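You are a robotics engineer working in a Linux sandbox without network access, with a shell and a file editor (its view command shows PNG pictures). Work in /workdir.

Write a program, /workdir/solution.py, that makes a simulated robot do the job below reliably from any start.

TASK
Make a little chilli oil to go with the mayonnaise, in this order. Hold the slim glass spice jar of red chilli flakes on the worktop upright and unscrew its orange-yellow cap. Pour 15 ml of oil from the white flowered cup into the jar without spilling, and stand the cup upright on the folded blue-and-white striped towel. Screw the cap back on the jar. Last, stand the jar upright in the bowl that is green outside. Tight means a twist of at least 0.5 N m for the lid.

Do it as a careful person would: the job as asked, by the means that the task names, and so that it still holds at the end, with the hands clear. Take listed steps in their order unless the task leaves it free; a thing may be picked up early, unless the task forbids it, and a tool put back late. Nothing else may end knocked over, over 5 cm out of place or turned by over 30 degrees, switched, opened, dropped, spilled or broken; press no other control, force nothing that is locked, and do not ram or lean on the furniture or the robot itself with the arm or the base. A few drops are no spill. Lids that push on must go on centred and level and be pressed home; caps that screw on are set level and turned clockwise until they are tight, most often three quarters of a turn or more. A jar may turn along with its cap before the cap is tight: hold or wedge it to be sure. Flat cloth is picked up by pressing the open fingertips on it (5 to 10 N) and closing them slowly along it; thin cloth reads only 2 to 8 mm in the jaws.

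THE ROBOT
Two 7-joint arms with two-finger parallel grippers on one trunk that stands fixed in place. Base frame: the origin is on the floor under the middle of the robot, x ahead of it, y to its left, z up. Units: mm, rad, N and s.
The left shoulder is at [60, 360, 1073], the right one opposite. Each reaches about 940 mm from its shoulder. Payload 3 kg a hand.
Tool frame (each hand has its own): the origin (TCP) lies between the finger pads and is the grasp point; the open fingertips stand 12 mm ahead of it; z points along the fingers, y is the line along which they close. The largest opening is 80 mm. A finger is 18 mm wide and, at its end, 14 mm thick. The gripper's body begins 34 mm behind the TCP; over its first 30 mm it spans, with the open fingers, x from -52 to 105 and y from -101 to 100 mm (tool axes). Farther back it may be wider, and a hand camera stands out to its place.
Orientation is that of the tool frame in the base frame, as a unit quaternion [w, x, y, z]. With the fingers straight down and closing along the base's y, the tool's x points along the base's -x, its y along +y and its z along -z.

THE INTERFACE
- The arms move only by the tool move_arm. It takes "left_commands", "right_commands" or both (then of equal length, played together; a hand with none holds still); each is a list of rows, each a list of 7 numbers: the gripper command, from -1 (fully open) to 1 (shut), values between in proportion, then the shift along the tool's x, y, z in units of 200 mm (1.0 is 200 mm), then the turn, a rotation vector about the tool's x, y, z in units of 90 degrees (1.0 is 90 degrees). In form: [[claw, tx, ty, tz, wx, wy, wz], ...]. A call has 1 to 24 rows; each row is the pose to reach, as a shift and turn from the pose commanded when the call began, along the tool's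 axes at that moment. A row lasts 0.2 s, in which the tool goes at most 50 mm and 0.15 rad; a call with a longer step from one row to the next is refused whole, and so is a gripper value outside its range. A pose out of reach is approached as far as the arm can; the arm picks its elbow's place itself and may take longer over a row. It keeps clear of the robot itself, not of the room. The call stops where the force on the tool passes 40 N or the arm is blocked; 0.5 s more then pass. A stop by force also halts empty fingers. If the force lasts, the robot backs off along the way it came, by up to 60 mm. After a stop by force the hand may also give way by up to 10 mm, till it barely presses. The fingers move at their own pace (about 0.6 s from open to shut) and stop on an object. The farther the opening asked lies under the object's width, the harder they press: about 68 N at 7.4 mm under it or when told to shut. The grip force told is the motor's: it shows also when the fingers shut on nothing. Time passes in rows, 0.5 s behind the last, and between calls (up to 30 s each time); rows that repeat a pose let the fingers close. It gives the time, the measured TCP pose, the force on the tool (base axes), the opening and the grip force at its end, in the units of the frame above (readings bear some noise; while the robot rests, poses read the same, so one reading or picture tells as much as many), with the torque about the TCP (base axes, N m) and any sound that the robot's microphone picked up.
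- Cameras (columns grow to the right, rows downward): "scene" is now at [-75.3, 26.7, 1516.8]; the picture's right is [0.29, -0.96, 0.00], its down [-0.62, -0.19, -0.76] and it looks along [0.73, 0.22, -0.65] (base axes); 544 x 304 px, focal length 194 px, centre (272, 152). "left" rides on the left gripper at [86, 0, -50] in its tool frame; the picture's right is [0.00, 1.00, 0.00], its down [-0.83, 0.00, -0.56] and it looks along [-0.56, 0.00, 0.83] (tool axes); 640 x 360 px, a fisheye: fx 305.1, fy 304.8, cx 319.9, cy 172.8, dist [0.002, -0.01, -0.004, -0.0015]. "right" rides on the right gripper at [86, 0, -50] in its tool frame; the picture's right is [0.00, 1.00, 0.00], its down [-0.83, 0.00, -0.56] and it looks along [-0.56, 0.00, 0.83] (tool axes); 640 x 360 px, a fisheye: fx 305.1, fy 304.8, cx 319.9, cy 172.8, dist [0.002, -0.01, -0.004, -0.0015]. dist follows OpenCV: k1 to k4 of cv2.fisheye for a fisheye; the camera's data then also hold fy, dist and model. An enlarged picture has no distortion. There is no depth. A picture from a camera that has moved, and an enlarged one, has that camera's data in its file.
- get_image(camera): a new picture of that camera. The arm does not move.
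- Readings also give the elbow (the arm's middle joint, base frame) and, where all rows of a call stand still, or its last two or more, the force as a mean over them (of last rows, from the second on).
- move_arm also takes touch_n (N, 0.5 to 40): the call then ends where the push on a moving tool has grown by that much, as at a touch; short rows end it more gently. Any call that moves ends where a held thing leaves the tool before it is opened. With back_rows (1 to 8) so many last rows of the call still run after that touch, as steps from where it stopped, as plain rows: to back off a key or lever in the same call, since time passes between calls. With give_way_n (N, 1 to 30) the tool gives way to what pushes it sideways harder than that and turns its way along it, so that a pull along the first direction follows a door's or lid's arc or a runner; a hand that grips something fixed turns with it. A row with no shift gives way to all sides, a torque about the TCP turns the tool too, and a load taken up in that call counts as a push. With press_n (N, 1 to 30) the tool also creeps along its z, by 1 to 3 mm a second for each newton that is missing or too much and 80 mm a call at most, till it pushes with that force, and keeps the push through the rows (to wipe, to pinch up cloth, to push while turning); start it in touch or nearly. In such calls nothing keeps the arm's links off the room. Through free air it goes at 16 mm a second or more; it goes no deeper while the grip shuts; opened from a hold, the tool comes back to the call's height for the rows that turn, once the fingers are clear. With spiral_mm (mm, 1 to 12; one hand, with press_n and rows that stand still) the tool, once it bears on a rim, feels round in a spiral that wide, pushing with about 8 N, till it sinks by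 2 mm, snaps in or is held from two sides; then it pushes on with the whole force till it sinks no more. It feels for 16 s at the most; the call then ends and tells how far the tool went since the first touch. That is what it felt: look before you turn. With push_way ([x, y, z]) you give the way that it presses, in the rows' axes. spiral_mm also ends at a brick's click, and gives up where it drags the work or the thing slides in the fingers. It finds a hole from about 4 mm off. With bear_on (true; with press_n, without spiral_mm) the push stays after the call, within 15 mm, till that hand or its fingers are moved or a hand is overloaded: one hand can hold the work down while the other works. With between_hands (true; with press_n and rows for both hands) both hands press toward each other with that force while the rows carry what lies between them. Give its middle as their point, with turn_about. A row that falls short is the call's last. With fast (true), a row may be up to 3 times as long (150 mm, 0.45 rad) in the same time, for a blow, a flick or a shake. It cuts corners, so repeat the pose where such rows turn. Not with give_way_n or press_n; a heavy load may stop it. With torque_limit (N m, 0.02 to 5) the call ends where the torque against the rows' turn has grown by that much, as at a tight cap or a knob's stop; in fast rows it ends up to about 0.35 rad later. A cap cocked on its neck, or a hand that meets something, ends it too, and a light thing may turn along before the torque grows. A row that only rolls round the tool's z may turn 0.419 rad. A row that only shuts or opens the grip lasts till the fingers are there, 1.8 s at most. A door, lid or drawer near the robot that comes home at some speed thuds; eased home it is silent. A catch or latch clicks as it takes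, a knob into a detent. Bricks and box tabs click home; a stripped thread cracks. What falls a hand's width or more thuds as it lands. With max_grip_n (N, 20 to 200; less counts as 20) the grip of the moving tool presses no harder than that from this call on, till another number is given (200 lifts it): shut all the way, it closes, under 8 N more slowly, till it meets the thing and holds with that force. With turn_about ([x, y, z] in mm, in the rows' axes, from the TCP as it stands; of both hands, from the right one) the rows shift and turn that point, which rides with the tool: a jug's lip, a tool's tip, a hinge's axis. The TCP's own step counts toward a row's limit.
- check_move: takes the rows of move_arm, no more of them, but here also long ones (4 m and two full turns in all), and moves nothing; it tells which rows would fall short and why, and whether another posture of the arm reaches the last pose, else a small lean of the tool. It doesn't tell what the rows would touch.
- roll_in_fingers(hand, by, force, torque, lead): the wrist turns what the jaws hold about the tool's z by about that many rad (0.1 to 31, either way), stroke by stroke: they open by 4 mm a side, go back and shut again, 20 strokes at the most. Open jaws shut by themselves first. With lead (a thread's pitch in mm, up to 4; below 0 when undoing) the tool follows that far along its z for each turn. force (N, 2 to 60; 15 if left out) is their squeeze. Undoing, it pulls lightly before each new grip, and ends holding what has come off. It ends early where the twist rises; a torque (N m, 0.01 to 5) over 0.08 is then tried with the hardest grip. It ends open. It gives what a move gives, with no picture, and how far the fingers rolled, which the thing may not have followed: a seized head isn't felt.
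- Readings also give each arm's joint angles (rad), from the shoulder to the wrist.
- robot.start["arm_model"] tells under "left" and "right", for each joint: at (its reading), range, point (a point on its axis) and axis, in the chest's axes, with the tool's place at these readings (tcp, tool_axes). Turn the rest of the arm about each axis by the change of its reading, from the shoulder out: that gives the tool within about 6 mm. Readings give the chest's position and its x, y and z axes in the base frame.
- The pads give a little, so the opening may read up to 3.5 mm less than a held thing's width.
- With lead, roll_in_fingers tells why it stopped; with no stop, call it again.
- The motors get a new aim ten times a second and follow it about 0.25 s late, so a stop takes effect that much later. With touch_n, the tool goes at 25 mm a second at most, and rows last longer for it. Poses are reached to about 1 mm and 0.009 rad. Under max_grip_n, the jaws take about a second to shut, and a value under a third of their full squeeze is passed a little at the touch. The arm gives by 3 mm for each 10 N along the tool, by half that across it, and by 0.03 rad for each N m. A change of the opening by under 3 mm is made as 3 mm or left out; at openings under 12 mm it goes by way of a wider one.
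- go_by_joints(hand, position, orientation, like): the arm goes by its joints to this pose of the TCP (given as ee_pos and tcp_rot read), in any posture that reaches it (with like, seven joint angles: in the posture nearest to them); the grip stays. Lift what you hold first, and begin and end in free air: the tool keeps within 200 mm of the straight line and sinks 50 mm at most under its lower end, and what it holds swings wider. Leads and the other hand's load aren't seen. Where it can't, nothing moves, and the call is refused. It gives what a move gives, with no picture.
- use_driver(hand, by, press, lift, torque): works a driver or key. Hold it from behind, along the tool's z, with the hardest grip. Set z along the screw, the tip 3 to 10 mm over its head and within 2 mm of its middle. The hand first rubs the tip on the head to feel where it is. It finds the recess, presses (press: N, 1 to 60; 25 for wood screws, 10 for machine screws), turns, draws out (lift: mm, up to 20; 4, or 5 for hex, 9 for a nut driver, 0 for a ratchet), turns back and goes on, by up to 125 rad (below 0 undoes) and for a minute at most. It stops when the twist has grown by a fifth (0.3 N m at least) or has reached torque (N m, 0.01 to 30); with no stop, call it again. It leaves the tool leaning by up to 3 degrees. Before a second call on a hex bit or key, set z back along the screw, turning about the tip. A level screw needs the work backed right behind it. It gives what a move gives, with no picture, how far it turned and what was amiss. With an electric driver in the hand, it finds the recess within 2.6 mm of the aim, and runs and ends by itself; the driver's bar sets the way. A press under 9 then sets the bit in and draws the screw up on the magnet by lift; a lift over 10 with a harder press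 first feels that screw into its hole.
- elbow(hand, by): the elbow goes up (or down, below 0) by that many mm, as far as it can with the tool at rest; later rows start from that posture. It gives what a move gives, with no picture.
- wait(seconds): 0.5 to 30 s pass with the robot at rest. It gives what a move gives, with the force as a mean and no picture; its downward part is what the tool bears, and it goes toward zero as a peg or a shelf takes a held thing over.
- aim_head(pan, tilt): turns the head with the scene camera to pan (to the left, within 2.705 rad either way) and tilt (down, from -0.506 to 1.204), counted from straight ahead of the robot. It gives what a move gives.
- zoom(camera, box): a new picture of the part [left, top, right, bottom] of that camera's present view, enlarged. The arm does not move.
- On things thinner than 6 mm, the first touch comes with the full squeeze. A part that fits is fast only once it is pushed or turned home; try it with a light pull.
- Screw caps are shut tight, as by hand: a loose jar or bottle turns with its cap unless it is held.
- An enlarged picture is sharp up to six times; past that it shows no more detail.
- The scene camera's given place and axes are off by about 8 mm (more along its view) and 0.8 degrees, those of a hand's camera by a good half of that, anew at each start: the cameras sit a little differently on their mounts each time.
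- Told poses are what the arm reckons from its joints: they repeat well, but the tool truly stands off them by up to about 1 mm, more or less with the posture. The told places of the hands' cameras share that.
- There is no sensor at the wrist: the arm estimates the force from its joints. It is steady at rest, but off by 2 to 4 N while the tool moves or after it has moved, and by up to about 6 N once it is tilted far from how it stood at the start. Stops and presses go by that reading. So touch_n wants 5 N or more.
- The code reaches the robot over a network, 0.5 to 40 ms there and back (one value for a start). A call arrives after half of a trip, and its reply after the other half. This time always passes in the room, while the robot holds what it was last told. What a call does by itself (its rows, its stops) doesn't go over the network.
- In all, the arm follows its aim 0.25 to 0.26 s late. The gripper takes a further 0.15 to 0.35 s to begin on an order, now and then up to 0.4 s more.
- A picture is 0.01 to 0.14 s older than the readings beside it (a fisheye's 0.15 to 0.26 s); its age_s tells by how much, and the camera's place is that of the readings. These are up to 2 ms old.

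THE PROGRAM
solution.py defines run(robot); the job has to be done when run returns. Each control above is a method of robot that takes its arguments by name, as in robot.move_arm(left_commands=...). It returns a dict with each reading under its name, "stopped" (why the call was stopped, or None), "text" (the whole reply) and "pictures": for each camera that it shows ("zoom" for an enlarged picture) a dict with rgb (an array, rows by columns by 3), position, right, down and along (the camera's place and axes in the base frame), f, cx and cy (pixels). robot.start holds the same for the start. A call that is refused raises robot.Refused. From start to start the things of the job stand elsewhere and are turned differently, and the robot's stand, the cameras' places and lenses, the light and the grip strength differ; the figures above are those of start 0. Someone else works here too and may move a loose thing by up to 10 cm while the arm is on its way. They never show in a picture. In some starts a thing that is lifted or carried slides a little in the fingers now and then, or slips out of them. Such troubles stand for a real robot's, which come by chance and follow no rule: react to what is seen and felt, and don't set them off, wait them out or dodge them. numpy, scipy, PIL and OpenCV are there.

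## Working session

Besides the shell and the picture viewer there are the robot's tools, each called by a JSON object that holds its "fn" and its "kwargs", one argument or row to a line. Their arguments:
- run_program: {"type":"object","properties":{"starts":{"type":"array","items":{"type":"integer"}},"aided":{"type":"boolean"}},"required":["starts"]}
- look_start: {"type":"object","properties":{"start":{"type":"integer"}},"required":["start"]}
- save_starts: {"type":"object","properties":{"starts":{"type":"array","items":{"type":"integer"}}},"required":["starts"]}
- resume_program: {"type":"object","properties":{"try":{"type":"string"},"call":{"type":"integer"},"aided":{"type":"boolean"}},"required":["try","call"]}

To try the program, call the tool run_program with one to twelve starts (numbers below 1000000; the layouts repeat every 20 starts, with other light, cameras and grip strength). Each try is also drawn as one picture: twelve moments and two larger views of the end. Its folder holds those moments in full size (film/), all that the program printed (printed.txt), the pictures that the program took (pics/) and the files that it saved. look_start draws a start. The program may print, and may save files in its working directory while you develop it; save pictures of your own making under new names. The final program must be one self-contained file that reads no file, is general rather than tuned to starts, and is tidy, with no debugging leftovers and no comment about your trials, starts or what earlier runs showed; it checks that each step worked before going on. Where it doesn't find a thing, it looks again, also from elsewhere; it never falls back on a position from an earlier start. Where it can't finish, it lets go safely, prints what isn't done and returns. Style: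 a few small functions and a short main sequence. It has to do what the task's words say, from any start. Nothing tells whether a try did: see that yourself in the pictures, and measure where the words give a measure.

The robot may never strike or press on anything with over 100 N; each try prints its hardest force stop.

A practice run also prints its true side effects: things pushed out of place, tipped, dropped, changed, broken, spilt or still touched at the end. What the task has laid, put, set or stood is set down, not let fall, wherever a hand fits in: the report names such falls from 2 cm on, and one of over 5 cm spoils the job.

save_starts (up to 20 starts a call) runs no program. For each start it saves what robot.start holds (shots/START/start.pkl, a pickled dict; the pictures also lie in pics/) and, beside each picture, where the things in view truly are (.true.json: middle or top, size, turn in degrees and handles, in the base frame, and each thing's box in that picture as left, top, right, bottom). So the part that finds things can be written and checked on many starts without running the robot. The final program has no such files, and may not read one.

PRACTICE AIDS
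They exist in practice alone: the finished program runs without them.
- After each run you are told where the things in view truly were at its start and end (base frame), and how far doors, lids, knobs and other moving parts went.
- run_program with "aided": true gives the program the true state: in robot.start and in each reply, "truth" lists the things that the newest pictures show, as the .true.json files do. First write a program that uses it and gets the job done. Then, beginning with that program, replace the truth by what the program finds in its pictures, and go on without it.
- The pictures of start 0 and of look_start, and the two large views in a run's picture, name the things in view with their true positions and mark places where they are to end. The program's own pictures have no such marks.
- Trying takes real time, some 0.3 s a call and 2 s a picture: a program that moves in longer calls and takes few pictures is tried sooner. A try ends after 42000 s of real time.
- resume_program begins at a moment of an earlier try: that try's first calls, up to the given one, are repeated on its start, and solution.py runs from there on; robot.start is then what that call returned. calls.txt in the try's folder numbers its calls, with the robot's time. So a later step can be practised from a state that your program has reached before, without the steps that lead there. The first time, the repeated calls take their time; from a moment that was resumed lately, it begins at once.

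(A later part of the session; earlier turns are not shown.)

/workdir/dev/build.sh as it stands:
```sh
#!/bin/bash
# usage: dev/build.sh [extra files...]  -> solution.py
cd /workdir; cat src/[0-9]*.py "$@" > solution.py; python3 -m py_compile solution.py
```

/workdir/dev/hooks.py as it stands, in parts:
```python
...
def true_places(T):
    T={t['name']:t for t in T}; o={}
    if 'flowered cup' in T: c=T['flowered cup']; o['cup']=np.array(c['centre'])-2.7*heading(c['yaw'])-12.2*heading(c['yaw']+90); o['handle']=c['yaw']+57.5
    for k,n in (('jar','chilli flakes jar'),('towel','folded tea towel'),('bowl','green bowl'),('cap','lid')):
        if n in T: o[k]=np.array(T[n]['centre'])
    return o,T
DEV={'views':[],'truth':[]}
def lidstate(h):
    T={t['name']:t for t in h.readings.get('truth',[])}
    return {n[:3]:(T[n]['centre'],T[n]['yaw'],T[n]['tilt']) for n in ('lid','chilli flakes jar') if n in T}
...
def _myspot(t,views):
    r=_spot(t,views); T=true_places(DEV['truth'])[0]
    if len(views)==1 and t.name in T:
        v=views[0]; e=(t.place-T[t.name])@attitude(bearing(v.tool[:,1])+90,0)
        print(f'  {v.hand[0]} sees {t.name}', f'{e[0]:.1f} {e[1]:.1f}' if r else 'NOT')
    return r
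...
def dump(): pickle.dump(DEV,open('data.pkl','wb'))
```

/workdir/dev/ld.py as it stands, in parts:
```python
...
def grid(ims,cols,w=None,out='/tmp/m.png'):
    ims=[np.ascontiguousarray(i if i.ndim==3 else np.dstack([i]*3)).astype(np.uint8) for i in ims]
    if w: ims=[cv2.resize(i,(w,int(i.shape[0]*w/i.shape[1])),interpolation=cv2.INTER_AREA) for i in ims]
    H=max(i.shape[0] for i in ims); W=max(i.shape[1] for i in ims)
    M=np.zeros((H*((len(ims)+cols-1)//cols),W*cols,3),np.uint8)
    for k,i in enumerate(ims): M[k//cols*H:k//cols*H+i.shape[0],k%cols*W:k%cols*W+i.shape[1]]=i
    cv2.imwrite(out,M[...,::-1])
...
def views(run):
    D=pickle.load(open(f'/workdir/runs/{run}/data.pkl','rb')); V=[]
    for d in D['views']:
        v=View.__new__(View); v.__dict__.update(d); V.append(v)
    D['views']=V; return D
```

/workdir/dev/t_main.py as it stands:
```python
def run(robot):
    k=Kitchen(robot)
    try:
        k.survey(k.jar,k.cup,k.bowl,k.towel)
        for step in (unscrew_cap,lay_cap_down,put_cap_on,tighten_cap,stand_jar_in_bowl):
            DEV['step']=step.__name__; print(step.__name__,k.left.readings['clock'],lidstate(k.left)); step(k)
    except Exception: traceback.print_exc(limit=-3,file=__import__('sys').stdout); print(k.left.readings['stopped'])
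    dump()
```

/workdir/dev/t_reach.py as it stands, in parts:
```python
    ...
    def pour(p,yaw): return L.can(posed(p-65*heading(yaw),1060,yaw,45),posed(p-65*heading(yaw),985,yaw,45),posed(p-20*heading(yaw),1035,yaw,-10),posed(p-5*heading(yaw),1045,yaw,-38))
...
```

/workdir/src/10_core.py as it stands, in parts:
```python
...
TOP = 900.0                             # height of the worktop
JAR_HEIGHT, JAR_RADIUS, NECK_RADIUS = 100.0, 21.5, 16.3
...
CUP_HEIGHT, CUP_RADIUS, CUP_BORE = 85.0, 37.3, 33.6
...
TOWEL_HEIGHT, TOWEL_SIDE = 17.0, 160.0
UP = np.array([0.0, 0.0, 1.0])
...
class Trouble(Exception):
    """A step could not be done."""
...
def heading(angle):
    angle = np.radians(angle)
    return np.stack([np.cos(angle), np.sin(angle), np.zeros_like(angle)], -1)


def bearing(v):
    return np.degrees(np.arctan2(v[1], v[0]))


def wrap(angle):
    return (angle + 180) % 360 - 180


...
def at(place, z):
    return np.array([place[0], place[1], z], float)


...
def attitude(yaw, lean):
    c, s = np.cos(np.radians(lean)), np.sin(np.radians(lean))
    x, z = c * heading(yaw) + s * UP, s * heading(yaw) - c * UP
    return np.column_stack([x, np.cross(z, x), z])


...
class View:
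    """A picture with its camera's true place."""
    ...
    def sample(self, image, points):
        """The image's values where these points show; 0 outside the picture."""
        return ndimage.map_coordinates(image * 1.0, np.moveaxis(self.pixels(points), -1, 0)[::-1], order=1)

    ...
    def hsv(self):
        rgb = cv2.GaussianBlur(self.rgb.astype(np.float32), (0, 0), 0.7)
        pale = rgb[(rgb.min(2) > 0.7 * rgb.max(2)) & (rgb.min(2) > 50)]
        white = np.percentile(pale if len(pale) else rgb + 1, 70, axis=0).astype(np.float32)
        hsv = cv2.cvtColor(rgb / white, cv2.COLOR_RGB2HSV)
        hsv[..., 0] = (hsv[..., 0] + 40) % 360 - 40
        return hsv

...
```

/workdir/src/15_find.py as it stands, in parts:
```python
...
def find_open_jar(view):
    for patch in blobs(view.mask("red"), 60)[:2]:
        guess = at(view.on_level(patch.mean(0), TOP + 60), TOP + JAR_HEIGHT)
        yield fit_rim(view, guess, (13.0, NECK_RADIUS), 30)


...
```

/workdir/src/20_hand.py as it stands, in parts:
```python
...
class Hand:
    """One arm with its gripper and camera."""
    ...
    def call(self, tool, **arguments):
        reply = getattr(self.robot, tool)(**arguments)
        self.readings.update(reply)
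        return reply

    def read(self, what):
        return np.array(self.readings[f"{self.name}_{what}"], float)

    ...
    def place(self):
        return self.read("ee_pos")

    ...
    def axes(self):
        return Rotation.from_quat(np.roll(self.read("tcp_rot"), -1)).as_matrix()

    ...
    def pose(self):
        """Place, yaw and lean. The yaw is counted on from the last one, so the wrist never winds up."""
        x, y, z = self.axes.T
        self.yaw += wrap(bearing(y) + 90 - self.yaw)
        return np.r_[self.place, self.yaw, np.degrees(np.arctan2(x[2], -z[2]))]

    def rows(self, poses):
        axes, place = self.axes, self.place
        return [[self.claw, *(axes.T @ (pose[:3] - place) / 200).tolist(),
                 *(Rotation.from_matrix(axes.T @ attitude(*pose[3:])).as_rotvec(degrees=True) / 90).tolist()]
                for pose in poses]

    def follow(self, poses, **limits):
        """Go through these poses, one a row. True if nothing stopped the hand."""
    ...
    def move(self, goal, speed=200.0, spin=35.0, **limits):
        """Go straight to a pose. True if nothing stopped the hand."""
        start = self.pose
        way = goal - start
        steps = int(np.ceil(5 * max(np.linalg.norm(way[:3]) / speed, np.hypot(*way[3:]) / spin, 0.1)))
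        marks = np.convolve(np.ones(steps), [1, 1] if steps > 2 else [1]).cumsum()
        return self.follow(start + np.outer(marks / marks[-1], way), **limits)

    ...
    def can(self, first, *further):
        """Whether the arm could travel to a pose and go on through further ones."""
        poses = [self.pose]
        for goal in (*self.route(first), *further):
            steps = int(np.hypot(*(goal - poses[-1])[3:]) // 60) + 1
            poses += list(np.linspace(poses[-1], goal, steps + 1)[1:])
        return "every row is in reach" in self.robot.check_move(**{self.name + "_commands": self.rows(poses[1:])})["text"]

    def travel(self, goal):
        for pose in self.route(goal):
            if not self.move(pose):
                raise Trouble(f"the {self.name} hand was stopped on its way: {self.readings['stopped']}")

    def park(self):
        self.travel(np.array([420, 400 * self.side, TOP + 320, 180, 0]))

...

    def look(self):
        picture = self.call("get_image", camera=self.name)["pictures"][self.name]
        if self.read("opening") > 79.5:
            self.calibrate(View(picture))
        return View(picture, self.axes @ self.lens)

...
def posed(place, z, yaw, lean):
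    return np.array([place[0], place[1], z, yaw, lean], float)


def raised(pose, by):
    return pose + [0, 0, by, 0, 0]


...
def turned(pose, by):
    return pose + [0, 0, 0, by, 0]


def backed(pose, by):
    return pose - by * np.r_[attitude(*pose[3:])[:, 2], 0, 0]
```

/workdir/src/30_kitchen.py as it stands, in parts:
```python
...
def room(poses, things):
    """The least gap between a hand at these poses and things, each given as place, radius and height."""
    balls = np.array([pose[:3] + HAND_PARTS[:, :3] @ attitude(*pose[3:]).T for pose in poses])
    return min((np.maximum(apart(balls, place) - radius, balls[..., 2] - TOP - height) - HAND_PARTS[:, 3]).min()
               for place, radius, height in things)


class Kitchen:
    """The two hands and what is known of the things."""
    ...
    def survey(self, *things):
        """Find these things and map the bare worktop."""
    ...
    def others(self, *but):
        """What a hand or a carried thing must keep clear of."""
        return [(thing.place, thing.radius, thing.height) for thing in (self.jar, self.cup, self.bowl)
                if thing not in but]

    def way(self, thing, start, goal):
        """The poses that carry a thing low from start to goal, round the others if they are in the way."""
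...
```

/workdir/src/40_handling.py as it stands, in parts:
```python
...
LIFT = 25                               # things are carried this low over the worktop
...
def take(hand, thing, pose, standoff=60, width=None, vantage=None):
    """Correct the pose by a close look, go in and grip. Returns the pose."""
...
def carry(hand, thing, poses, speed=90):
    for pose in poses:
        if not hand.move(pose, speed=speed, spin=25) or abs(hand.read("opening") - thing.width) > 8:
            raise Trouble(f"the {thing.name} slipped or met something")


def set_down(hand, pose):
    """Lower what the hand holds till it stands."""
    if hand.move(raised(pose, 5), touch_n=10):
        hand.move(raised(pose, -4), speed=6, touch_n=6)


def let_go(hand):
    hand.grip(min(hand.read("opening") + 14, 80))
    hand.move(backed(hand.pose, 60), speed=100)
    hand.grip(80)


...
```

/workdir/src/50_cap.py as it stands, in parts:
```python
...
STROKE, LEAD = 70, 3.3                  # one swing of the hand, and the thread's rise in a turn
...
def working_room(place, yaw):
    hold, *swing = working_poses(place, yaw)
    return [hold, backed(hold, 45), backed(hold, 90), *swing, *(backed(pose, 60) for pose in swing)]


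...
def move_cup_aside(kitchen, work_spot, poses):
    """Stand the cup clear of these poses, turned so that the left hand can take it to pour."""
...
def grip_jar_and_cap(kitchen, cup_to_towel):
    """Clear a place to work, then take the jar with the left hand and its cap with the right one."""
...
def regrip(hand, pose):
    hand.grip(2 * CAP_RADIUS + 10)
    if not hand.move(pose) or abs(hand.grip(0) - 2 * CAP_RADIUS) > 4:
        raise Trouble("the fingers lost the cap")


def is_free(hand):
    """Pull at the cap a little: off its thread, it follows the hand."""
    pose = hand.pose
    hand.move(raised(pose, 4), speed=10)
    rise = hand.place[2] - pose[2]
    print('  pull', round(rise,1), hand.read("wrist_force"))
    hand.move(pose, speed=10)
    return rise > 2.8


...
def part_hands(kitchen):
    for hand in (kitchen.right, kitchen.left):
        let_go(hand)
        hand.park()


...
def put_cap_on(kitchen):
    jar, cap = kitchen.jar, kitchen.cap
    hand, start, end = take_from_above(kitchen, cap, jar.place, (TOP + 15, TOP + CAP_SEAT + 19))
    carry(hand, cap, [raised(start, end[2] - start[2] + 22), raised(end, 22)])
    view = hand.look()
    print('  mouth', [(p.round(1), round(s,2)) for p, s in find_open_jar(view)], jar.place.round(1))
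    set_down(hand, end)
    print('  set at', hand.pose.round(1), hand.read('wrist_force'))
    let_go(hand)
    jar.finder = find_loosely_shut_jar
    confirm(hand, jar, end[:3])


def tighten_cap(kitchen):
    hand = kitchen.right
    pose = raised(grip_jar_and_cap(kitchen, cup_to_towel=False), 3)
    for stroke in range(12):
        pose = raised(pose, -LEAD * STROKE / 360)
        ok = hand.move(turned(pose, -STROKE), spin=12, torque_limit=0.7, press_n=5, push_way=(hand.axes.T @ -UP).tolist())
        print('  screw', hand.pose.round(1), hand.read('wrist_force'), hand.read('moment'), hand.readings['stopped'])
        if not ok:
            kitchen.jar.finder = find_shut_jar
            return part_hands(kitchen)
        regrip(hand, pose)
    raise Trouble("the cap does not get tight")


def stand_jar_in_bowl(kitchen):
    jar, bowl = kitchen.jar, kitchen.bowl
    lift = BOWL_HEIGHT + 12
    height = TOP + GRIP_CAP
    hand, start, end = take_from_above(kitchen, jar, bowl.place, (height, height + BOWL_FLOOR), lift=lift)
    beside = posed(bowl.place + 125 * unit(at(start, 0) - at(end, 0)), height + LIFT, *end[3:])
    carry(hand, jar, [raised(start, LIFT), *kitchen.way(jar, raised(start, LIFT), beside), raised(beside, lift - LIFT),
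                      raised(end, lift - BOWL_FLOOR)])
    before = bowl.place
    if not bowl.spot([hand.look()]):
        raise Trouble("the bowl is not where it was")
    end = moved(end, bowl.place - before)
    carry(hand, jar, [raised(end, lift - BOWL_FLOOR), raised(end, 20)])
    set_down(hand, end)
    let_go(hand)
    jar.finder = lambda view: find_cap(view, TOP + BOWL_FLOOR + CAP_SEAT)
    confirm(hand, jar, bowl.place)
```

{"fn": "run_program", "kwargs": {
  "starts": [1],
  "aided": true
}}

```text
start 1: the program ran to its end; ended at 336 s after 176 calls; force stops 0; side effects: none; picture: runs/013_start1/film.png
truly, at the start (base frame, mm): chilli flakes jar middle [612.0, 41.0, 950.0], turned -46.0 degrees; flowered cup middle [486.0, -168.0, 943.0], turned 72.0 degrees; folded tea towel middle [526.0, 390.0, 908.0], turned 119.0 degrees; dip bowl top [425.0, -448.0, 908.0], turned 28.0 degrees; lid middle [612.0, 41.0, 994.0], turned -46.0 degrees; speed dial middle [782.0, -391.0, 1269.0], turned to 0.0 degrees (shut 0.0, open 160.0); kitchen scale tare button middle [734.0, 55.0, 919.0], slid to -0.0 (shut 0.0, open 2.0); stick blender middle [769.0, -396.0, 1171.0], turned -70.0 degrees; kitchen scale middle [820.0, 110.0, 909.0], turned -90.0 degrees; kettle lid middle [976.0, 364.0, 1115.0], turned to -0.0 degrees (shut 0.0, open 82.0); kettle switch middle [902.0, 282.0, 938.0], turned to 0.0 degrees (shut 0.0, open 14.0)
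truly, at the end (base frame, mm): chilli flakes jar middle [426.0, -449.0, 958.0], turned -105.0 degrees; flowered cup middle [486.0, -168.0, 943.0], turned 72.0 degrees; folded tea towel middle [526.0, 390.0, 908.0], turned 119.0 degrees; dip bowl top [425.0, -448.0, 908.0], turned 28.0 degrees; lid middle [426.0, -449.0, 1003.0], turned -18.0 degrees; green bowl middle [425.0, -448.0, 934.0], turned 28.0 degrees; blender turbo key middle [745.0, -404.0, 1203.0], slid to -0.0 (shut 0.0, open 2.0); blender on key middle [751.0, -402.0, 1227.0], slid to -0.0 (shut 0.0, open 2.0); stick blender middle [769.0, -396.0, 1171.0], turned -70.0 degrees; speed dial middle [782.0, -391.0, 1269.0], turned to 0.0 degrees (shut 0.0, open 160.0); blender shaft middle [720.0, -413.0, 1000.0], turned -70.0 degrees; blending beaker middle [693.0, -423.0, 977.0], turned -90.0 degrees
truly, parts that move: speed dial turns from 0 (shut) to 160 (open) degrees: 0 at the start, 0 to 0 on the way, 0 at the end; kitchen scale tare button slides from 0 (shut) to 2 (open) mm: -0 at the start, -0 to -0 on the way, -0 at the end; kettle lid turns from 0 (shut) to 82 (open) degrees: -0 at the start, -0 to -0 on the way, -0 at the end; kettle switch turns from 0 (shut) to 14 (open) degrees: 0 at the start, 0 to 0 on the way, 0 at the end; socket switch turns from -9 (shut) to 9 (open) degrees: 9 at the start, 9 to 9 on the way, 9 at the end; blender turbo key slides from 0 (shut) to 2 (open) mm: -0 at the start, -0 to -0 on the way, -0 at the end; blender on key slides from 0 (shut) to 2 (open) mm: -0 at the start, -0 to -0 on the way, -0 at the end; top drawer slides from 0 (shut) to 475 (open) mm: 0 at the start, 0 to 0 on the way, 0 at the end
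unscrew_cap 13.8 {'chi': ([612.0, 41.0, 950.0], -46.0, 0)}
  l sees jar 0.5 -0.3
  l sees jar 0.6 0.0
  l sees jar 0.5 1.1
  r sees jar 1.5 -0.2
  pull 2.9 [ 1.5  0.4 -2.6]
lay_cap_down 139.2 {'lid': ([499.0, 80.0, 997.0], -59.0, 0), 'chi': ([499.0, 80.0, 950.0], -45.0, 0)}
  r sees jar 0.2 -0.7
  r sees cap 0.5 -0.2
put_cap_on 170.2 {'chi': ([499.0, 80.0, 950.0], -45.0, 0)}
  r sees cap 0.6 -0.3
  mouth [(array([ 482.9,   61.6, 1000. ]), np.float64(0.35)), (array([ 493.5,   74.8, 1000. ]), np.float64(0.3))] [499.3  79.4 998. ]
  set at [4.9930e+02 7.9800e+01 1.0035e+03 2.2510e+02 2.0000e-01] [-0.6 -0.3  0.7]
  r sees jar 0.9 -0.3
tighten_cap 200.9 {'lid': ([499.0, 80.0, 998.0], -58.0, 0), 'chi': ([499.0, 80.0, 950.0], -45.0, 0)}
  l sees jar -1.0 0.8
  r sees jar 1.7 0.7
  screw [498.4  78.2 996.8 250.1 -49.7] [1.6 1.8 6.2] [ 0.08 -0.12  0.28] None
  screw [498.2  78.4 995.6 249.8 -50.1] [ 0.2 -0.2  4.3] [ 0.24 -0.01  0.2 ] None
  screw [498.5  78.1 995.3 250.2 -49.8] [-1.3 -1.7  5.4] [ 0.1  -0.12  0.18] None
  screw [498.4  78.  995.7 271.7 -50.5] [ 1.   0.8 -1.3] [-0.11  0.2   0.16] stopped in row 22 (right hand): the torque grew by the amount asked; the commanded pose is now the measured one
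stand_jar_in_bowl 297.9 {'lid': ([498.0, 80.0, 995.0], 41.0, 0), 'chi': ([498.0, 80.0, 950.0], -46.0, 0)}
  r sees jar -0.5 -1.1
  r sees bowl -0.6 -0.6
  r sees jar -0.5 -0.6
```

```bash
cd /workdir && awk '$2>270 && $2<300' runs/013_start1/calls.txt | tr '\n' ';'; cat > dev/t_torque.py <<'E'
def hands(robot):
    rd=dict(robot.start); rd['pictures']={n:robot.get_image(camera=n)['pictures'][n] for n in ('left','right')}
    class Rb:
        start=rd
        def __getattr__(s,n): return getattr(robot,n)
    k=Kitchen(Rb())
    for h in (k.left,k.right):
        o=h.read('opening'); h.claw=1.0 if h.read('grip_force')>10 else 1-o/40
    return k
def run(robot):
    k=hands(robot); h=k.right; h.yaw=270; p=h.pose
    print(p.round(1),h.read('opening'),k.left.read('opening'))
    for a in (2,4,6,8,10,13,16,20,25):
        h.call('move_arm',right_commands=h.rows([turned(p,-a)]*4))
        r=h.call('wait',seconds=0.6)
        print(a,h.pose.round(1)[3],'R',h.read('moment'),h.read('mean force'),'L',k.left.read('moment'),lidstate(h) if robot.get_image(camera='right') and h.readings.update(robot.get_image(camera='right')) is None else '',[l for l in r['text'].split('\n') if 'sound' in l or 'hear' in l])
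E
dev/build.sh dev/hooks.py dev/t_torque.py
```

```text
141 271.5 s move_arm;142 277.4 s move_arm;143 278.5 s move_arm;144 280.2 s move_arm;145 281.3 s move_arm;146 282.6 s move_arm;147 286.7 s move_arm;148 287.8 s move_arm;149 289.6 s move_arm;150 290.7 s move_arm;151 292.6 s move_arm;152 297.9 s move_arm;153 297.9 s check_move;
```

{"fn": "resume_program", "kwargs": {
  "try": "runs/013_start1",
  "call": 142,
  "aided": true
}}

```text
start 1: the program ran to its end; ended at 299 s after 38 calls; force stops 0; side effects: chilli flakes jar is still touched; chilli flakes jar/cap is still touched; picture: runs/014_start1/film.png
truly, at the start (base frame, mm): chilli flakes jar middle [612.0, 41.0, 950.0], turned -46.0 degrees; flowered cup middle [486.0, -168.0, 943.0], turned 72.0 degrees; folded tea towel middle [526.0, 390.0, 908.0], turned 119.0 degrees; dip bowl top [425.0, -448.0, 908.0], turned 28.0 degrees; lid middle [612.0, 41.0, 994.0], turned -46.0 degrees; speed dial middle [782.0, -391.0, 1269.0], turned to 0.0 degrees (shut 0.0, open 160.0); kitchen scale tare button middle [734.0, 55.0, 919.0], slid to -0.0 (shut 0.0, open 2.0); stick blender middle [769.0, -396.0, 1171.0], turned -70.0 degrees; kitchen scale middle [820.0, 110.0, 909.0], turned -90.0 degrees; kettle lid middle [976.0, 364.0, 1115.0], turned to -0.0 degrees (shut 0.0, open 82.0); kettle switch middle [902.0, 282.0, 938.0], turned to 0.0 degrees (shut 0.0, open 14.0)
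truly, at the end (base frame, mm): chilli flakes jar middle [498.0, 81.0, 950.0], turned -57.0 degrees; flowered cup middle [486.0, -168.0, 943.0], turned 72.0 degrees; folded tea towel middle [526.0, 390.0, 908.0], turned 119.0 degrees; dip bowl top [425.0, -448.0, 908.0], turned 28.0 degrees; lid middle [498.0, 81.0, 995.0], turned 19.0 degrees; kitchen scale tare button middle [734.0, 55.0, 919.0], slid to -0.0 (shut 0.0, open 2.0); kitchen scale middle [820.0, 110.0, 909.0], turned -90.0 degrees; blender plug middle [870.0, -90.0, 952.0], turned -90.0 degrees
truly, parts that move: speed dial turns from 0 (shut) to 160 (open) degrees: 0 at the start, 0 to 0 on the way, 0 at the end; kitchen scale tare button slides from 0 (shut) to 2 (open) mm: -0 at the start, -0 to -0 on the way, -0 at the end; kettle lid turns from 0 (shut) to 82 (open) degrees: -0 at the start, -0 to -0 on the way, -0 at the end; kettle switch turns from 0 (shut) to 14 (open) degrees: 0 at the start, 0 to 0 on the way, 0 at the end; socket switch turns from -9 (shut) to 9 (open) degrees: 9 at the start, 9 to 9 on the way, 9 at the end; top drawer slides from 0 (shut) to 475 (open) mm: 0 at the start, 0 to 0 on the way, 0 at the end; second drawer slides from 0 (shut) to 475 (open) mm: 0 at the start, 0 to 0 on the way, 0 at the end
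[498.6  78.1 995.6 271.7 -50.5] 38.7 41.4
2 270.5 R [-0.07  0.06  0.54] [ 1.02 -0.29 -1.75] L [ 0.09  0.1  -0.05] {'lid': ([498.0, 80.0, 995.0], 40.0, 0), 'chi': ([498.0, 80.0, 950.0], -47.0, 0)} []
4 268.5 R [-0.1   0.09  1.02] [ 0.2   0.75 -2.35] L [ 0.1   0.18 -0.32] {'lid': ([498.0, 80.0, 995.0], 38.0, 0), 'chi': ([498.0, 80.0, 950.0], -48.0, 0)} []
6 265.7 R [-0.05  0.12  1.11] [-1.32  0.89 -1.91] L [ 0.14  0.14 -0.39] {'lid': ([498.0, 80.0, 995.0], 35.0, 0), 'chi': ([498.0, 80.0, 950.0], -48.0, 0)} []
8 263.8 R [ 0.   -0.02  0.96] [-2.26  0.14 -1.86] L [ 0.03  0.15 -0.43] {'lid': ([498.0, 80.0, 995.0], 33.0, 0), 'chi': ([498.0, 80.0, 950.0], -48.0, 0)} []
10 261.8 R [-0.1   0.08  1.06] [-0.68  0.83 -1.52] L [ 0.07  0.08 -0.39] {'lid': ([498.0, 80.0, 995.0], 32.0, 0), 'chi': ([498.0, 80.0, 950.0], -48.0, 0)} []
13 258.7 R [ 0.01 -0.07  0.99] [-1.58 -0.34 -1.53] L [ 0.01  0.07 -0.46] {'lid': ([498.0, 80.0, 995.0], 29.0, 0), 'chi': ([498.0, 80.0, 950.0], -48.0, 0)} []
16 256.7 R [ 0.31 -0.08  1.44] [-3.77 -2.08 -1.86] L [-0.13  0.15 -1.12] {'lid': ([498.0, 80.0, 995.0], 27.0, 0), 'chi': ([498.0, 80.0, 950.0], -49.0, 0)} []
20 252.0 R [ 0.18 -0.17  1.74] [-3.61 -1.43 -0.58] L [-0.13  0.08 -1.24] {'lid': ([498.0, 81.0, 995.0], 24.0, 0), 'chi': ([498.0, 81.0, 950.0], -52.0, 0)} []
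25 246.4 R [ 0.13 -0.15  1.65] [-5.38  0.89  0.78] L [-0.17  0.21 -1.02] {'lid': ([498.0, 81.0, 995.0], 19.0, 0), 'chi': ([498.0, 81.0, 950.0], -57.0, 0)} []
```

```bash
cd /workdir && for d in runs/008_* runs/01*; do echo $d $(stat -c '%y' $d/solution.py $d/calls.txt $d/film.png | cut -c12-19); done; stat -c '%y %n' dev/t_collect.py dev/t_survey.py src/50_cap.py dev/t_torque.py | cut -c12-19,36-
```

```text
runs/008_start0 05:07:57 00:00:00 00:00:00
runs/008_start12 05:08:18 00:00:00 00:00:00
runs/008_start13 05:08:18 00:00:00 00:00:00
runs/008_start17 05:07:57 00:00:00 00:00:00
runs/008_start18 05:07:56 00:00:00 00:00:00
runs/008_start3 05:08:18 00:00:00 00:00:00
runs/008_start4 05:08:16 00:00:00 00:00:00
runs/008_start5 05:07:57 00:00:00 00:00:00
runs/008_start7 05:08:15 00:00:00 00:00:00
runs/008_start9 05:07:57 00:00:00 00:00:00
runs/010_start17 05:48:47 00:00:00 00:00:00
runs/010_start3 05:48:48 00:00:00 00:00:00
runs/011_start1 05:53:28 00:00:00 00:00:00
runs/012_start1 05:56:07 00:00:00 00:00:00
runs/013_start1 05:58:52 00:00:00 00:00:00
runs/014_start1 06:10:29 00:00:00 00:00:00
05:07:23 dev/t_collect.py
05:48:27 dev/t_survey.py
05:58:39 src/50_cap.py
06:10:00 dev/t_torque.py
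```

```bash
cd /workdir && cat > /tmp/a.py <<'E'
exec(open('dev/ld.py').read())
D=views('013_start1')
for i,v in enumerate(D['views']): print(i,v.step,v.hand,v.tcp.round(),v.opening,end=' | ')
grid([D['views'][i].rgb for i in (7,8,9,10,11,16)],3)
E
python3 /tmp/a.py
```

```text
0 None right [ 540. -190. 1220.] 80.1 | 1 None left [ 540.  260. 1221.] 80.1 | 2 None right [ 610. -120. 1221.] 80.1 | 3 None left [ 640.  210. 1219.] 80.1 | 4 unscrew_cap left [ 612.   42. 1056.] 80.1 | 5 unscrew_cap left [ 500.   80. 1056.] 80.1 | 6 unscrew_cap left [454. 160. 973.] 80.1 | 7 unscrew_cap right [ 519.   10. 1090.] 80.1 | 8 lay_cap_down right [ 501.   77. 1064.] 80.1 | 9 lay_cap_down right [640. -39. 975.] 79.8 | 10 put_cap_on right [640. -40. 975.] 79.8 | 11 put_cap_on right [ 500.   80. 1027.] 37.8 | 12 put_cap_on right [ 499.   80. 1063.] 79.8 | 13 tighten_cap left [452. 160. 972.] 80.1 | 14 tighten_cap right [ 514.   14. 1092.] 79.8 | 15 stand_jar_in_bowl right [ 499.   78. 1056.] 79.5 | 16 stand_jar_in_bowl right [ 426. -446. 1076.] 39.0 | 17 stand_jar_in_bowl right [ 426. -449. 1065.] 80.1 | 
```

View /tmp/m.png

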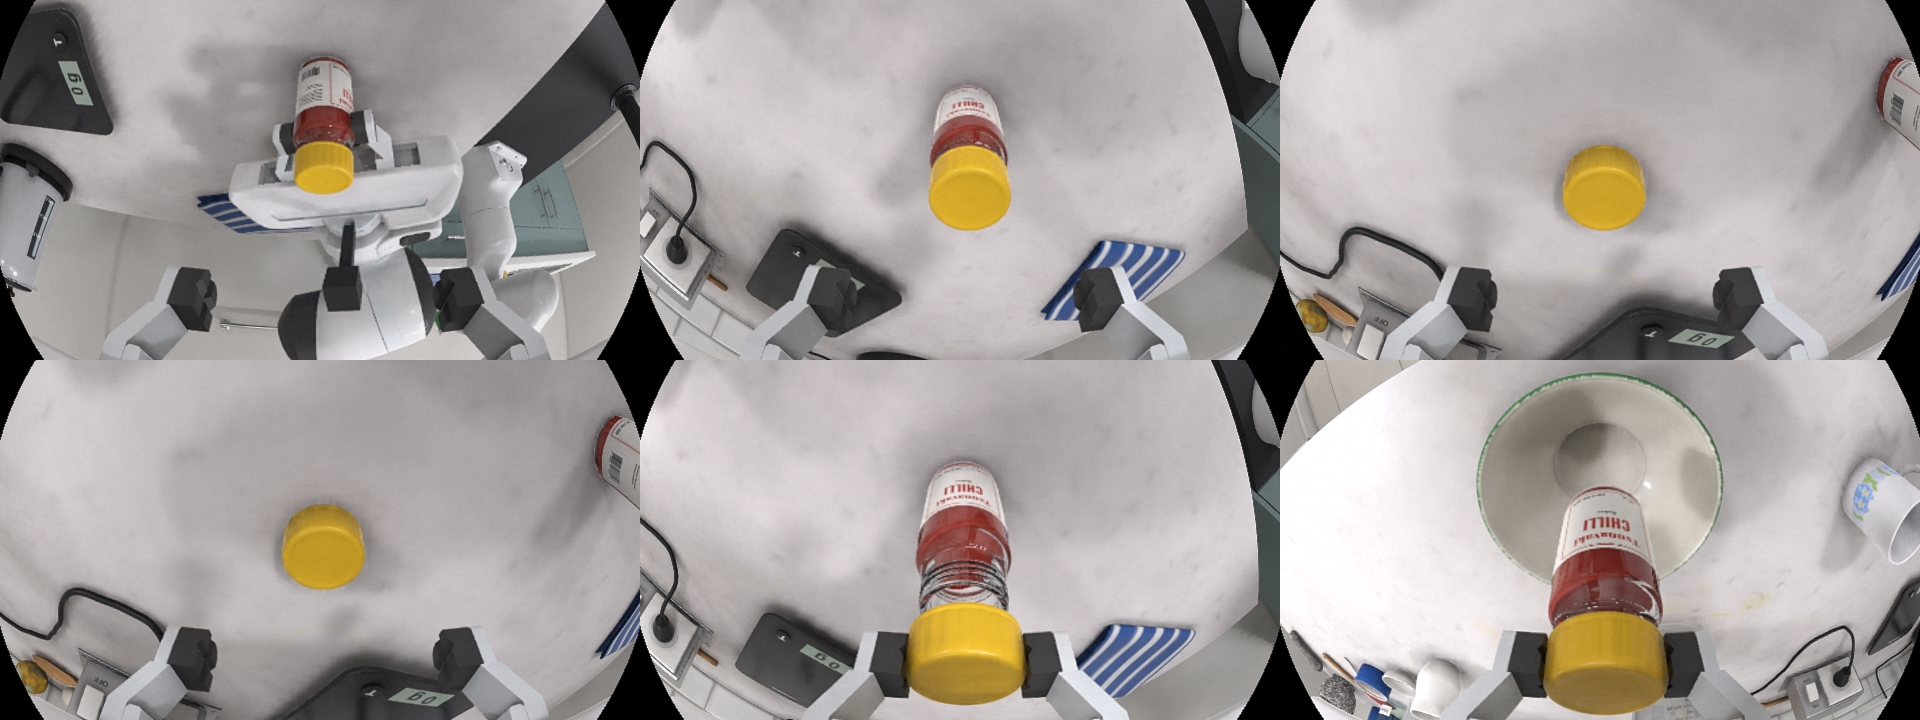

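```bash
cd /workdir && python3 - <<'E'
p='/workdir/src/20_hand.py'; s=open(p).read()
s=s.replace('''    def look(self):
        picture =''','''    def look_closely(self, box):
        return View(self.call("zoom", camera=self.name, box=box)["pictures"]["zoom"], self.axes @ self.lens)

    def look(self):
        picture =''')
open(p,'w').write(s)
p='/workdir/src/50_cap.py'; s=open(p).read()
a=s.index('def tighten_cap'); b=s.index('def stand_jar_in_bowl')
s=s[:a]+'''def tighten_cap(kitchen):
    hand = kitchen.right
    pose = raised(grip_jar_and_cap(kitchen, cup_to_towel=False), 2)
    for stroke in range(12):
        pose = raised(pose, -LEAD * STROKE / 360)
        ok = hand.move(turned(pose, -STROKE), spin=15, torque_limit=0.5, press_n=5, push_way=(hand.axes.T @ -UP).tolist())
        print('  screw', hand.pose[2:4].round(1), hand.read('moment')[2], not ok)
        if not ok:
            pose = posed(pose, hand.place[2], *pose[3:])
            regrip(hand, pose)
            before = hand.read("moment")[2] - kitchen.left.read("moment")[2]
            ok = hand.move(turned(pose, -30), spin=8, torque_limit=1.3)
            print('  snug', hand.pose[3] - pose[3], (hand.read("moment")[2] - kitchen.left.read("moment")[2] - before) / 2, ok)
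            kitchen.jar.finder = find_shut_jar
            return part_hands(kitchen)
        regrip(hand, pose)
    raise Trouble("the cap does not get tight")


'''+s[b:]
s=s.replace('''    view = hand.look()
    print('  mouth', [(p.round(1), round(s,2)) for p, s in find_open_jar(view)], jar.place.round(1))
''','').replace('''    print('  set at', hand.pose.round(1), hand.read('wrist_force'))
''','').replace("print('  pull', round(rise,1), hand.read(\"wrist_force\"))","print('  pull', round(rise,1), hand.read(\"wrist_force\")[2])")
open(p,'w').write(s)
E
cat > src/60_pour.py <<'E'
# ---------------------------------------------------------------- the oil

POURING_LEAN, POURING_GRIP = 44, CUP_HEIGHT - 12
LIP_RISE = 8.5                          # the lip stays this high over the jar's mouth


class HeldCup:
    """The cup in the left hand. Its axes point from the rim's middle to the lip, sideways and to the floor."""

    def __init__(self, hand, rim):
        self.hand = hand
        self.upright = hand.pose[4]
        self.rim_in_hand = hand.axes.T @ (rim - hand.place)
        self.axes_in_hand = hand.axes.T @ attitude(hand.pose[3], 0)

    def pose(self, mouth, yaw, tilt, back=0.0):
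        """The hand's pose for this tilt: the lip as near the mouth's middle as the cup's wall lets it."""
        angle = np.radians(tilt)
        short = max(2.0, NECK_RADIUS + (2.5 - LIP_RISE * np.sin(angle)) / np.cos(angle)) + max(0, 8 - tilt / 4)
        lip = at(mouth, TOP + JAR_HEIGHT + LIP_RISE) - (short + back) * heading(yaw)
        lip_in_hand = self.rim_in_hand + CUP_RADIUS * self.axes_in_hand[:, 0]
        return np.r_[lip - attitude(yaw, self.upright - tilt) @ lip_in_hand, yaw, self.upright - tilt]


def pouring_poses(mouth, yaw):
    """Roughly where the hand is before, during and at the end of a pour."""
    return [posed(mouth - back * heading(yaw), TOP + height, yaw, POURING_LEAN - tilt)
            for back, height, tilt in ((110, 98, 0), (62, 98, 0), (25, 130, 55), (8, 143, 78))]


def take_cup(kitchen):
    """Take the cup with its handle toward the wrist. Returns the yaw to pour at, or None if it stands wrong."""
    hand, cup, jar = kitchen.left, kitchen.cup, kitchen.jar
    options = [(yaw, wrap(cup.handle + 180 + off - yaw), off) for yaw in (235, 60) for off in (0, 20, -20, 40, -40)]
    for yaw, turn, off in sorted(options, key=lambda option: abs(option[1]) + abs(option[2]) / 2):
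        pose = posed(cup.place, TOP + POURING_GRIP, yaw + turn, POURING_LEAN)
        if (abs(turn) < 80 and room([pose, backed(pose, 60)], kitchen.others(cup)) > 10
                and hand.can(backed(pose, 60), pose, raised(pose, LIFT), *pouring_poses(jar.place, yaw))):
            take(hand, cup, pose)
            return yaw
    return None


def stand_cup_on_towel(kitchen):
    hand, cup, towel = kitchen.left, kitchen.cup, kitchen.towel
    start = hand.pose
    for turn in (0, -30, 30, -60, 60, -90, 90):
        end = posed(towel.place, TOP + TOWEL_HEIGHT + POURING_GRIP, start[3] + turn, start[4])
        if room([end, backed(end, 60)], kitchen.others(cup)) > 10 and hand.can(start, raised(end, 10), backed(end, 60)):
            break
    else:
        raise Trouble("the cup cannot be brought to the towel")
    carry(hand, cup, kitchen.way(cup, start, raised(end, 10)))
    hand.look()
    set_down(hand, end)
    let_go(hand)
    hand.look()
    cup.place = at(towel.place, TOP + TOWEL_HEIGHT + CUP_HEIGHT)
    cup.height += TOWEL_HEIGHT
    hand.park()


E
cat >> dev/hooks.py <<'E'
_lc=Hand.look_closely
def _mylc(h,box):
    v=_lc(h,box); DEV['views'].append(dict(v.__dict__,tcp=h.place,tool=h.axes,lens=h.lens,hand=h.name,truth=true_places(h.readings.get('truth',[]))[0],opening=h.read('opening'),step=DEV.get('step'),clock=h.readings['clock'],tag=DEV.get('tag'))); return v
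Hand.look_closely=_mylc
E
cat > dev/t_main.py <<'E'
BOX=[165,50,475,360]
def mouth_views(k):
    h=k.right; J=k.jar.place; yaw=180+bearing(J-h.shoulder)
    for off,z,lean in ((0,1060,0),(45,1030,0),(70,1070,20)):
        p=posed(J-off*heading(yaw),z,yaw,lean)
        if h.can(p): h.travel(p); h.look()
    h.park()
def pour_test(k):
    h=k.left; yaw=take_cup(k)
    if yaw is None:
        print('  staging'); move_cup_aside(k,k.jar.place,working_room(k.jar.place,270)[3:]); yaw=take_cup(k)
    print('  yaw',yaw,h.pose.round(),h.read('opening'),h.read('wrist_force'))
    held=HeldCup(h,k.cup.place); DEV['held']=dict(held.__dict__,hand=None); J=k.jar.place; DEV['J']=J
    DEV['tag']='stand'; h.look_closely(BOX); start=raised(h.pose,LIFT)
    carry(h,k.cup,[start,*k.way(k.cup,start,held.pose(J,yaw,0,50)),held.pose(J,yaw,0,15)]); h.call('wait',seconds=1.5)
    DEV['tag']='before'; h.look_closely(BOX); h.look()
    h.follow([held.pose(J,yaw,t,max(0,15-t/2)) for t in np.arange(2,31,2.)]); h.look()
    h.follow([held.pose(J,yaw,t) for t in np.arange(32,51,2.)]); h.look()
    t=50; n=0; DEV['tag']='pour'
    while t<80 and n<17:
        v=h.look_closely(BOX); A=h.axes@held.axes_in_hand; c=h.place+h.axes@held.rim_in_hand
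        wet=v.sample((v.hsv[...,1]>0.22)&(v.hsv[...,0]>25)&(v.hsv[...,0]<100),c+np.outer(np.arange(4,30,1.),A[:,2])+33.4*A[:,0])
        if n or wet[:2].mean()>0.5:
            if not n: print('  onset',t)
            n+=1; dt=0.5 if n<13 else 0
        else: dt=1.0 if wet[:14].any() else 2.5
        t+=dt; h.follow([held.pose(J,yaw,t)])
    h.look_closely(BOX); print('  end',t)
    h.follow([held.pose(J,yaw,x) for x in np.arange(t-3,t-13,-3.)]); h.call('wait',seconds=1); DEV['tag']='back'; h.look_closely(BOX)
    h.follow([held.pose(J,yaw,x,max(0,15-x/2)) for x in np.linspace(t-14,0,18)]); h.call('wait',seconds=1.5)
    DEV['tag']='after'; h.look_closely(BOX); h.look(); h.move(held.pose(J,yaw,0,50))
def run(robot):
    k=Kitchen(robot)
    try:
        k.survey(k.jar,k.cup,k.bowl,k.towel)
        for step in (unscrew_cap,lay_cap_down,mouth_views,pour_test,stand_cup_on_towel,put_cap_on,tighten_cap,stand_jar_in_bowl):
            DEV['step']=step.__name__; print(step.__name__,round(k.left.readings['clock'])); step(k)
    except Exception as e: print('FAILED',repr(e),[f.name for f in traceback.extract_tb(e.__traceback__)][1:],k.left.readings['stopped'])
    dump()
E
sed -i "s/print(f'  {v.hand\[0\]} sees {t.name}', f'{e\[0\]:.1f} {e\[1\]:.1f}' if r else 'NOT')/print(f' [{v.hand[0]} {t.name}', f'{e[0]:.1f} {e[1]:.1f}]' if r else 'NOT]',end='')/" dev/hooks.py
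dev/build.sh dev/hooks.py dev/t_main.py
```

```text
(no output)
```

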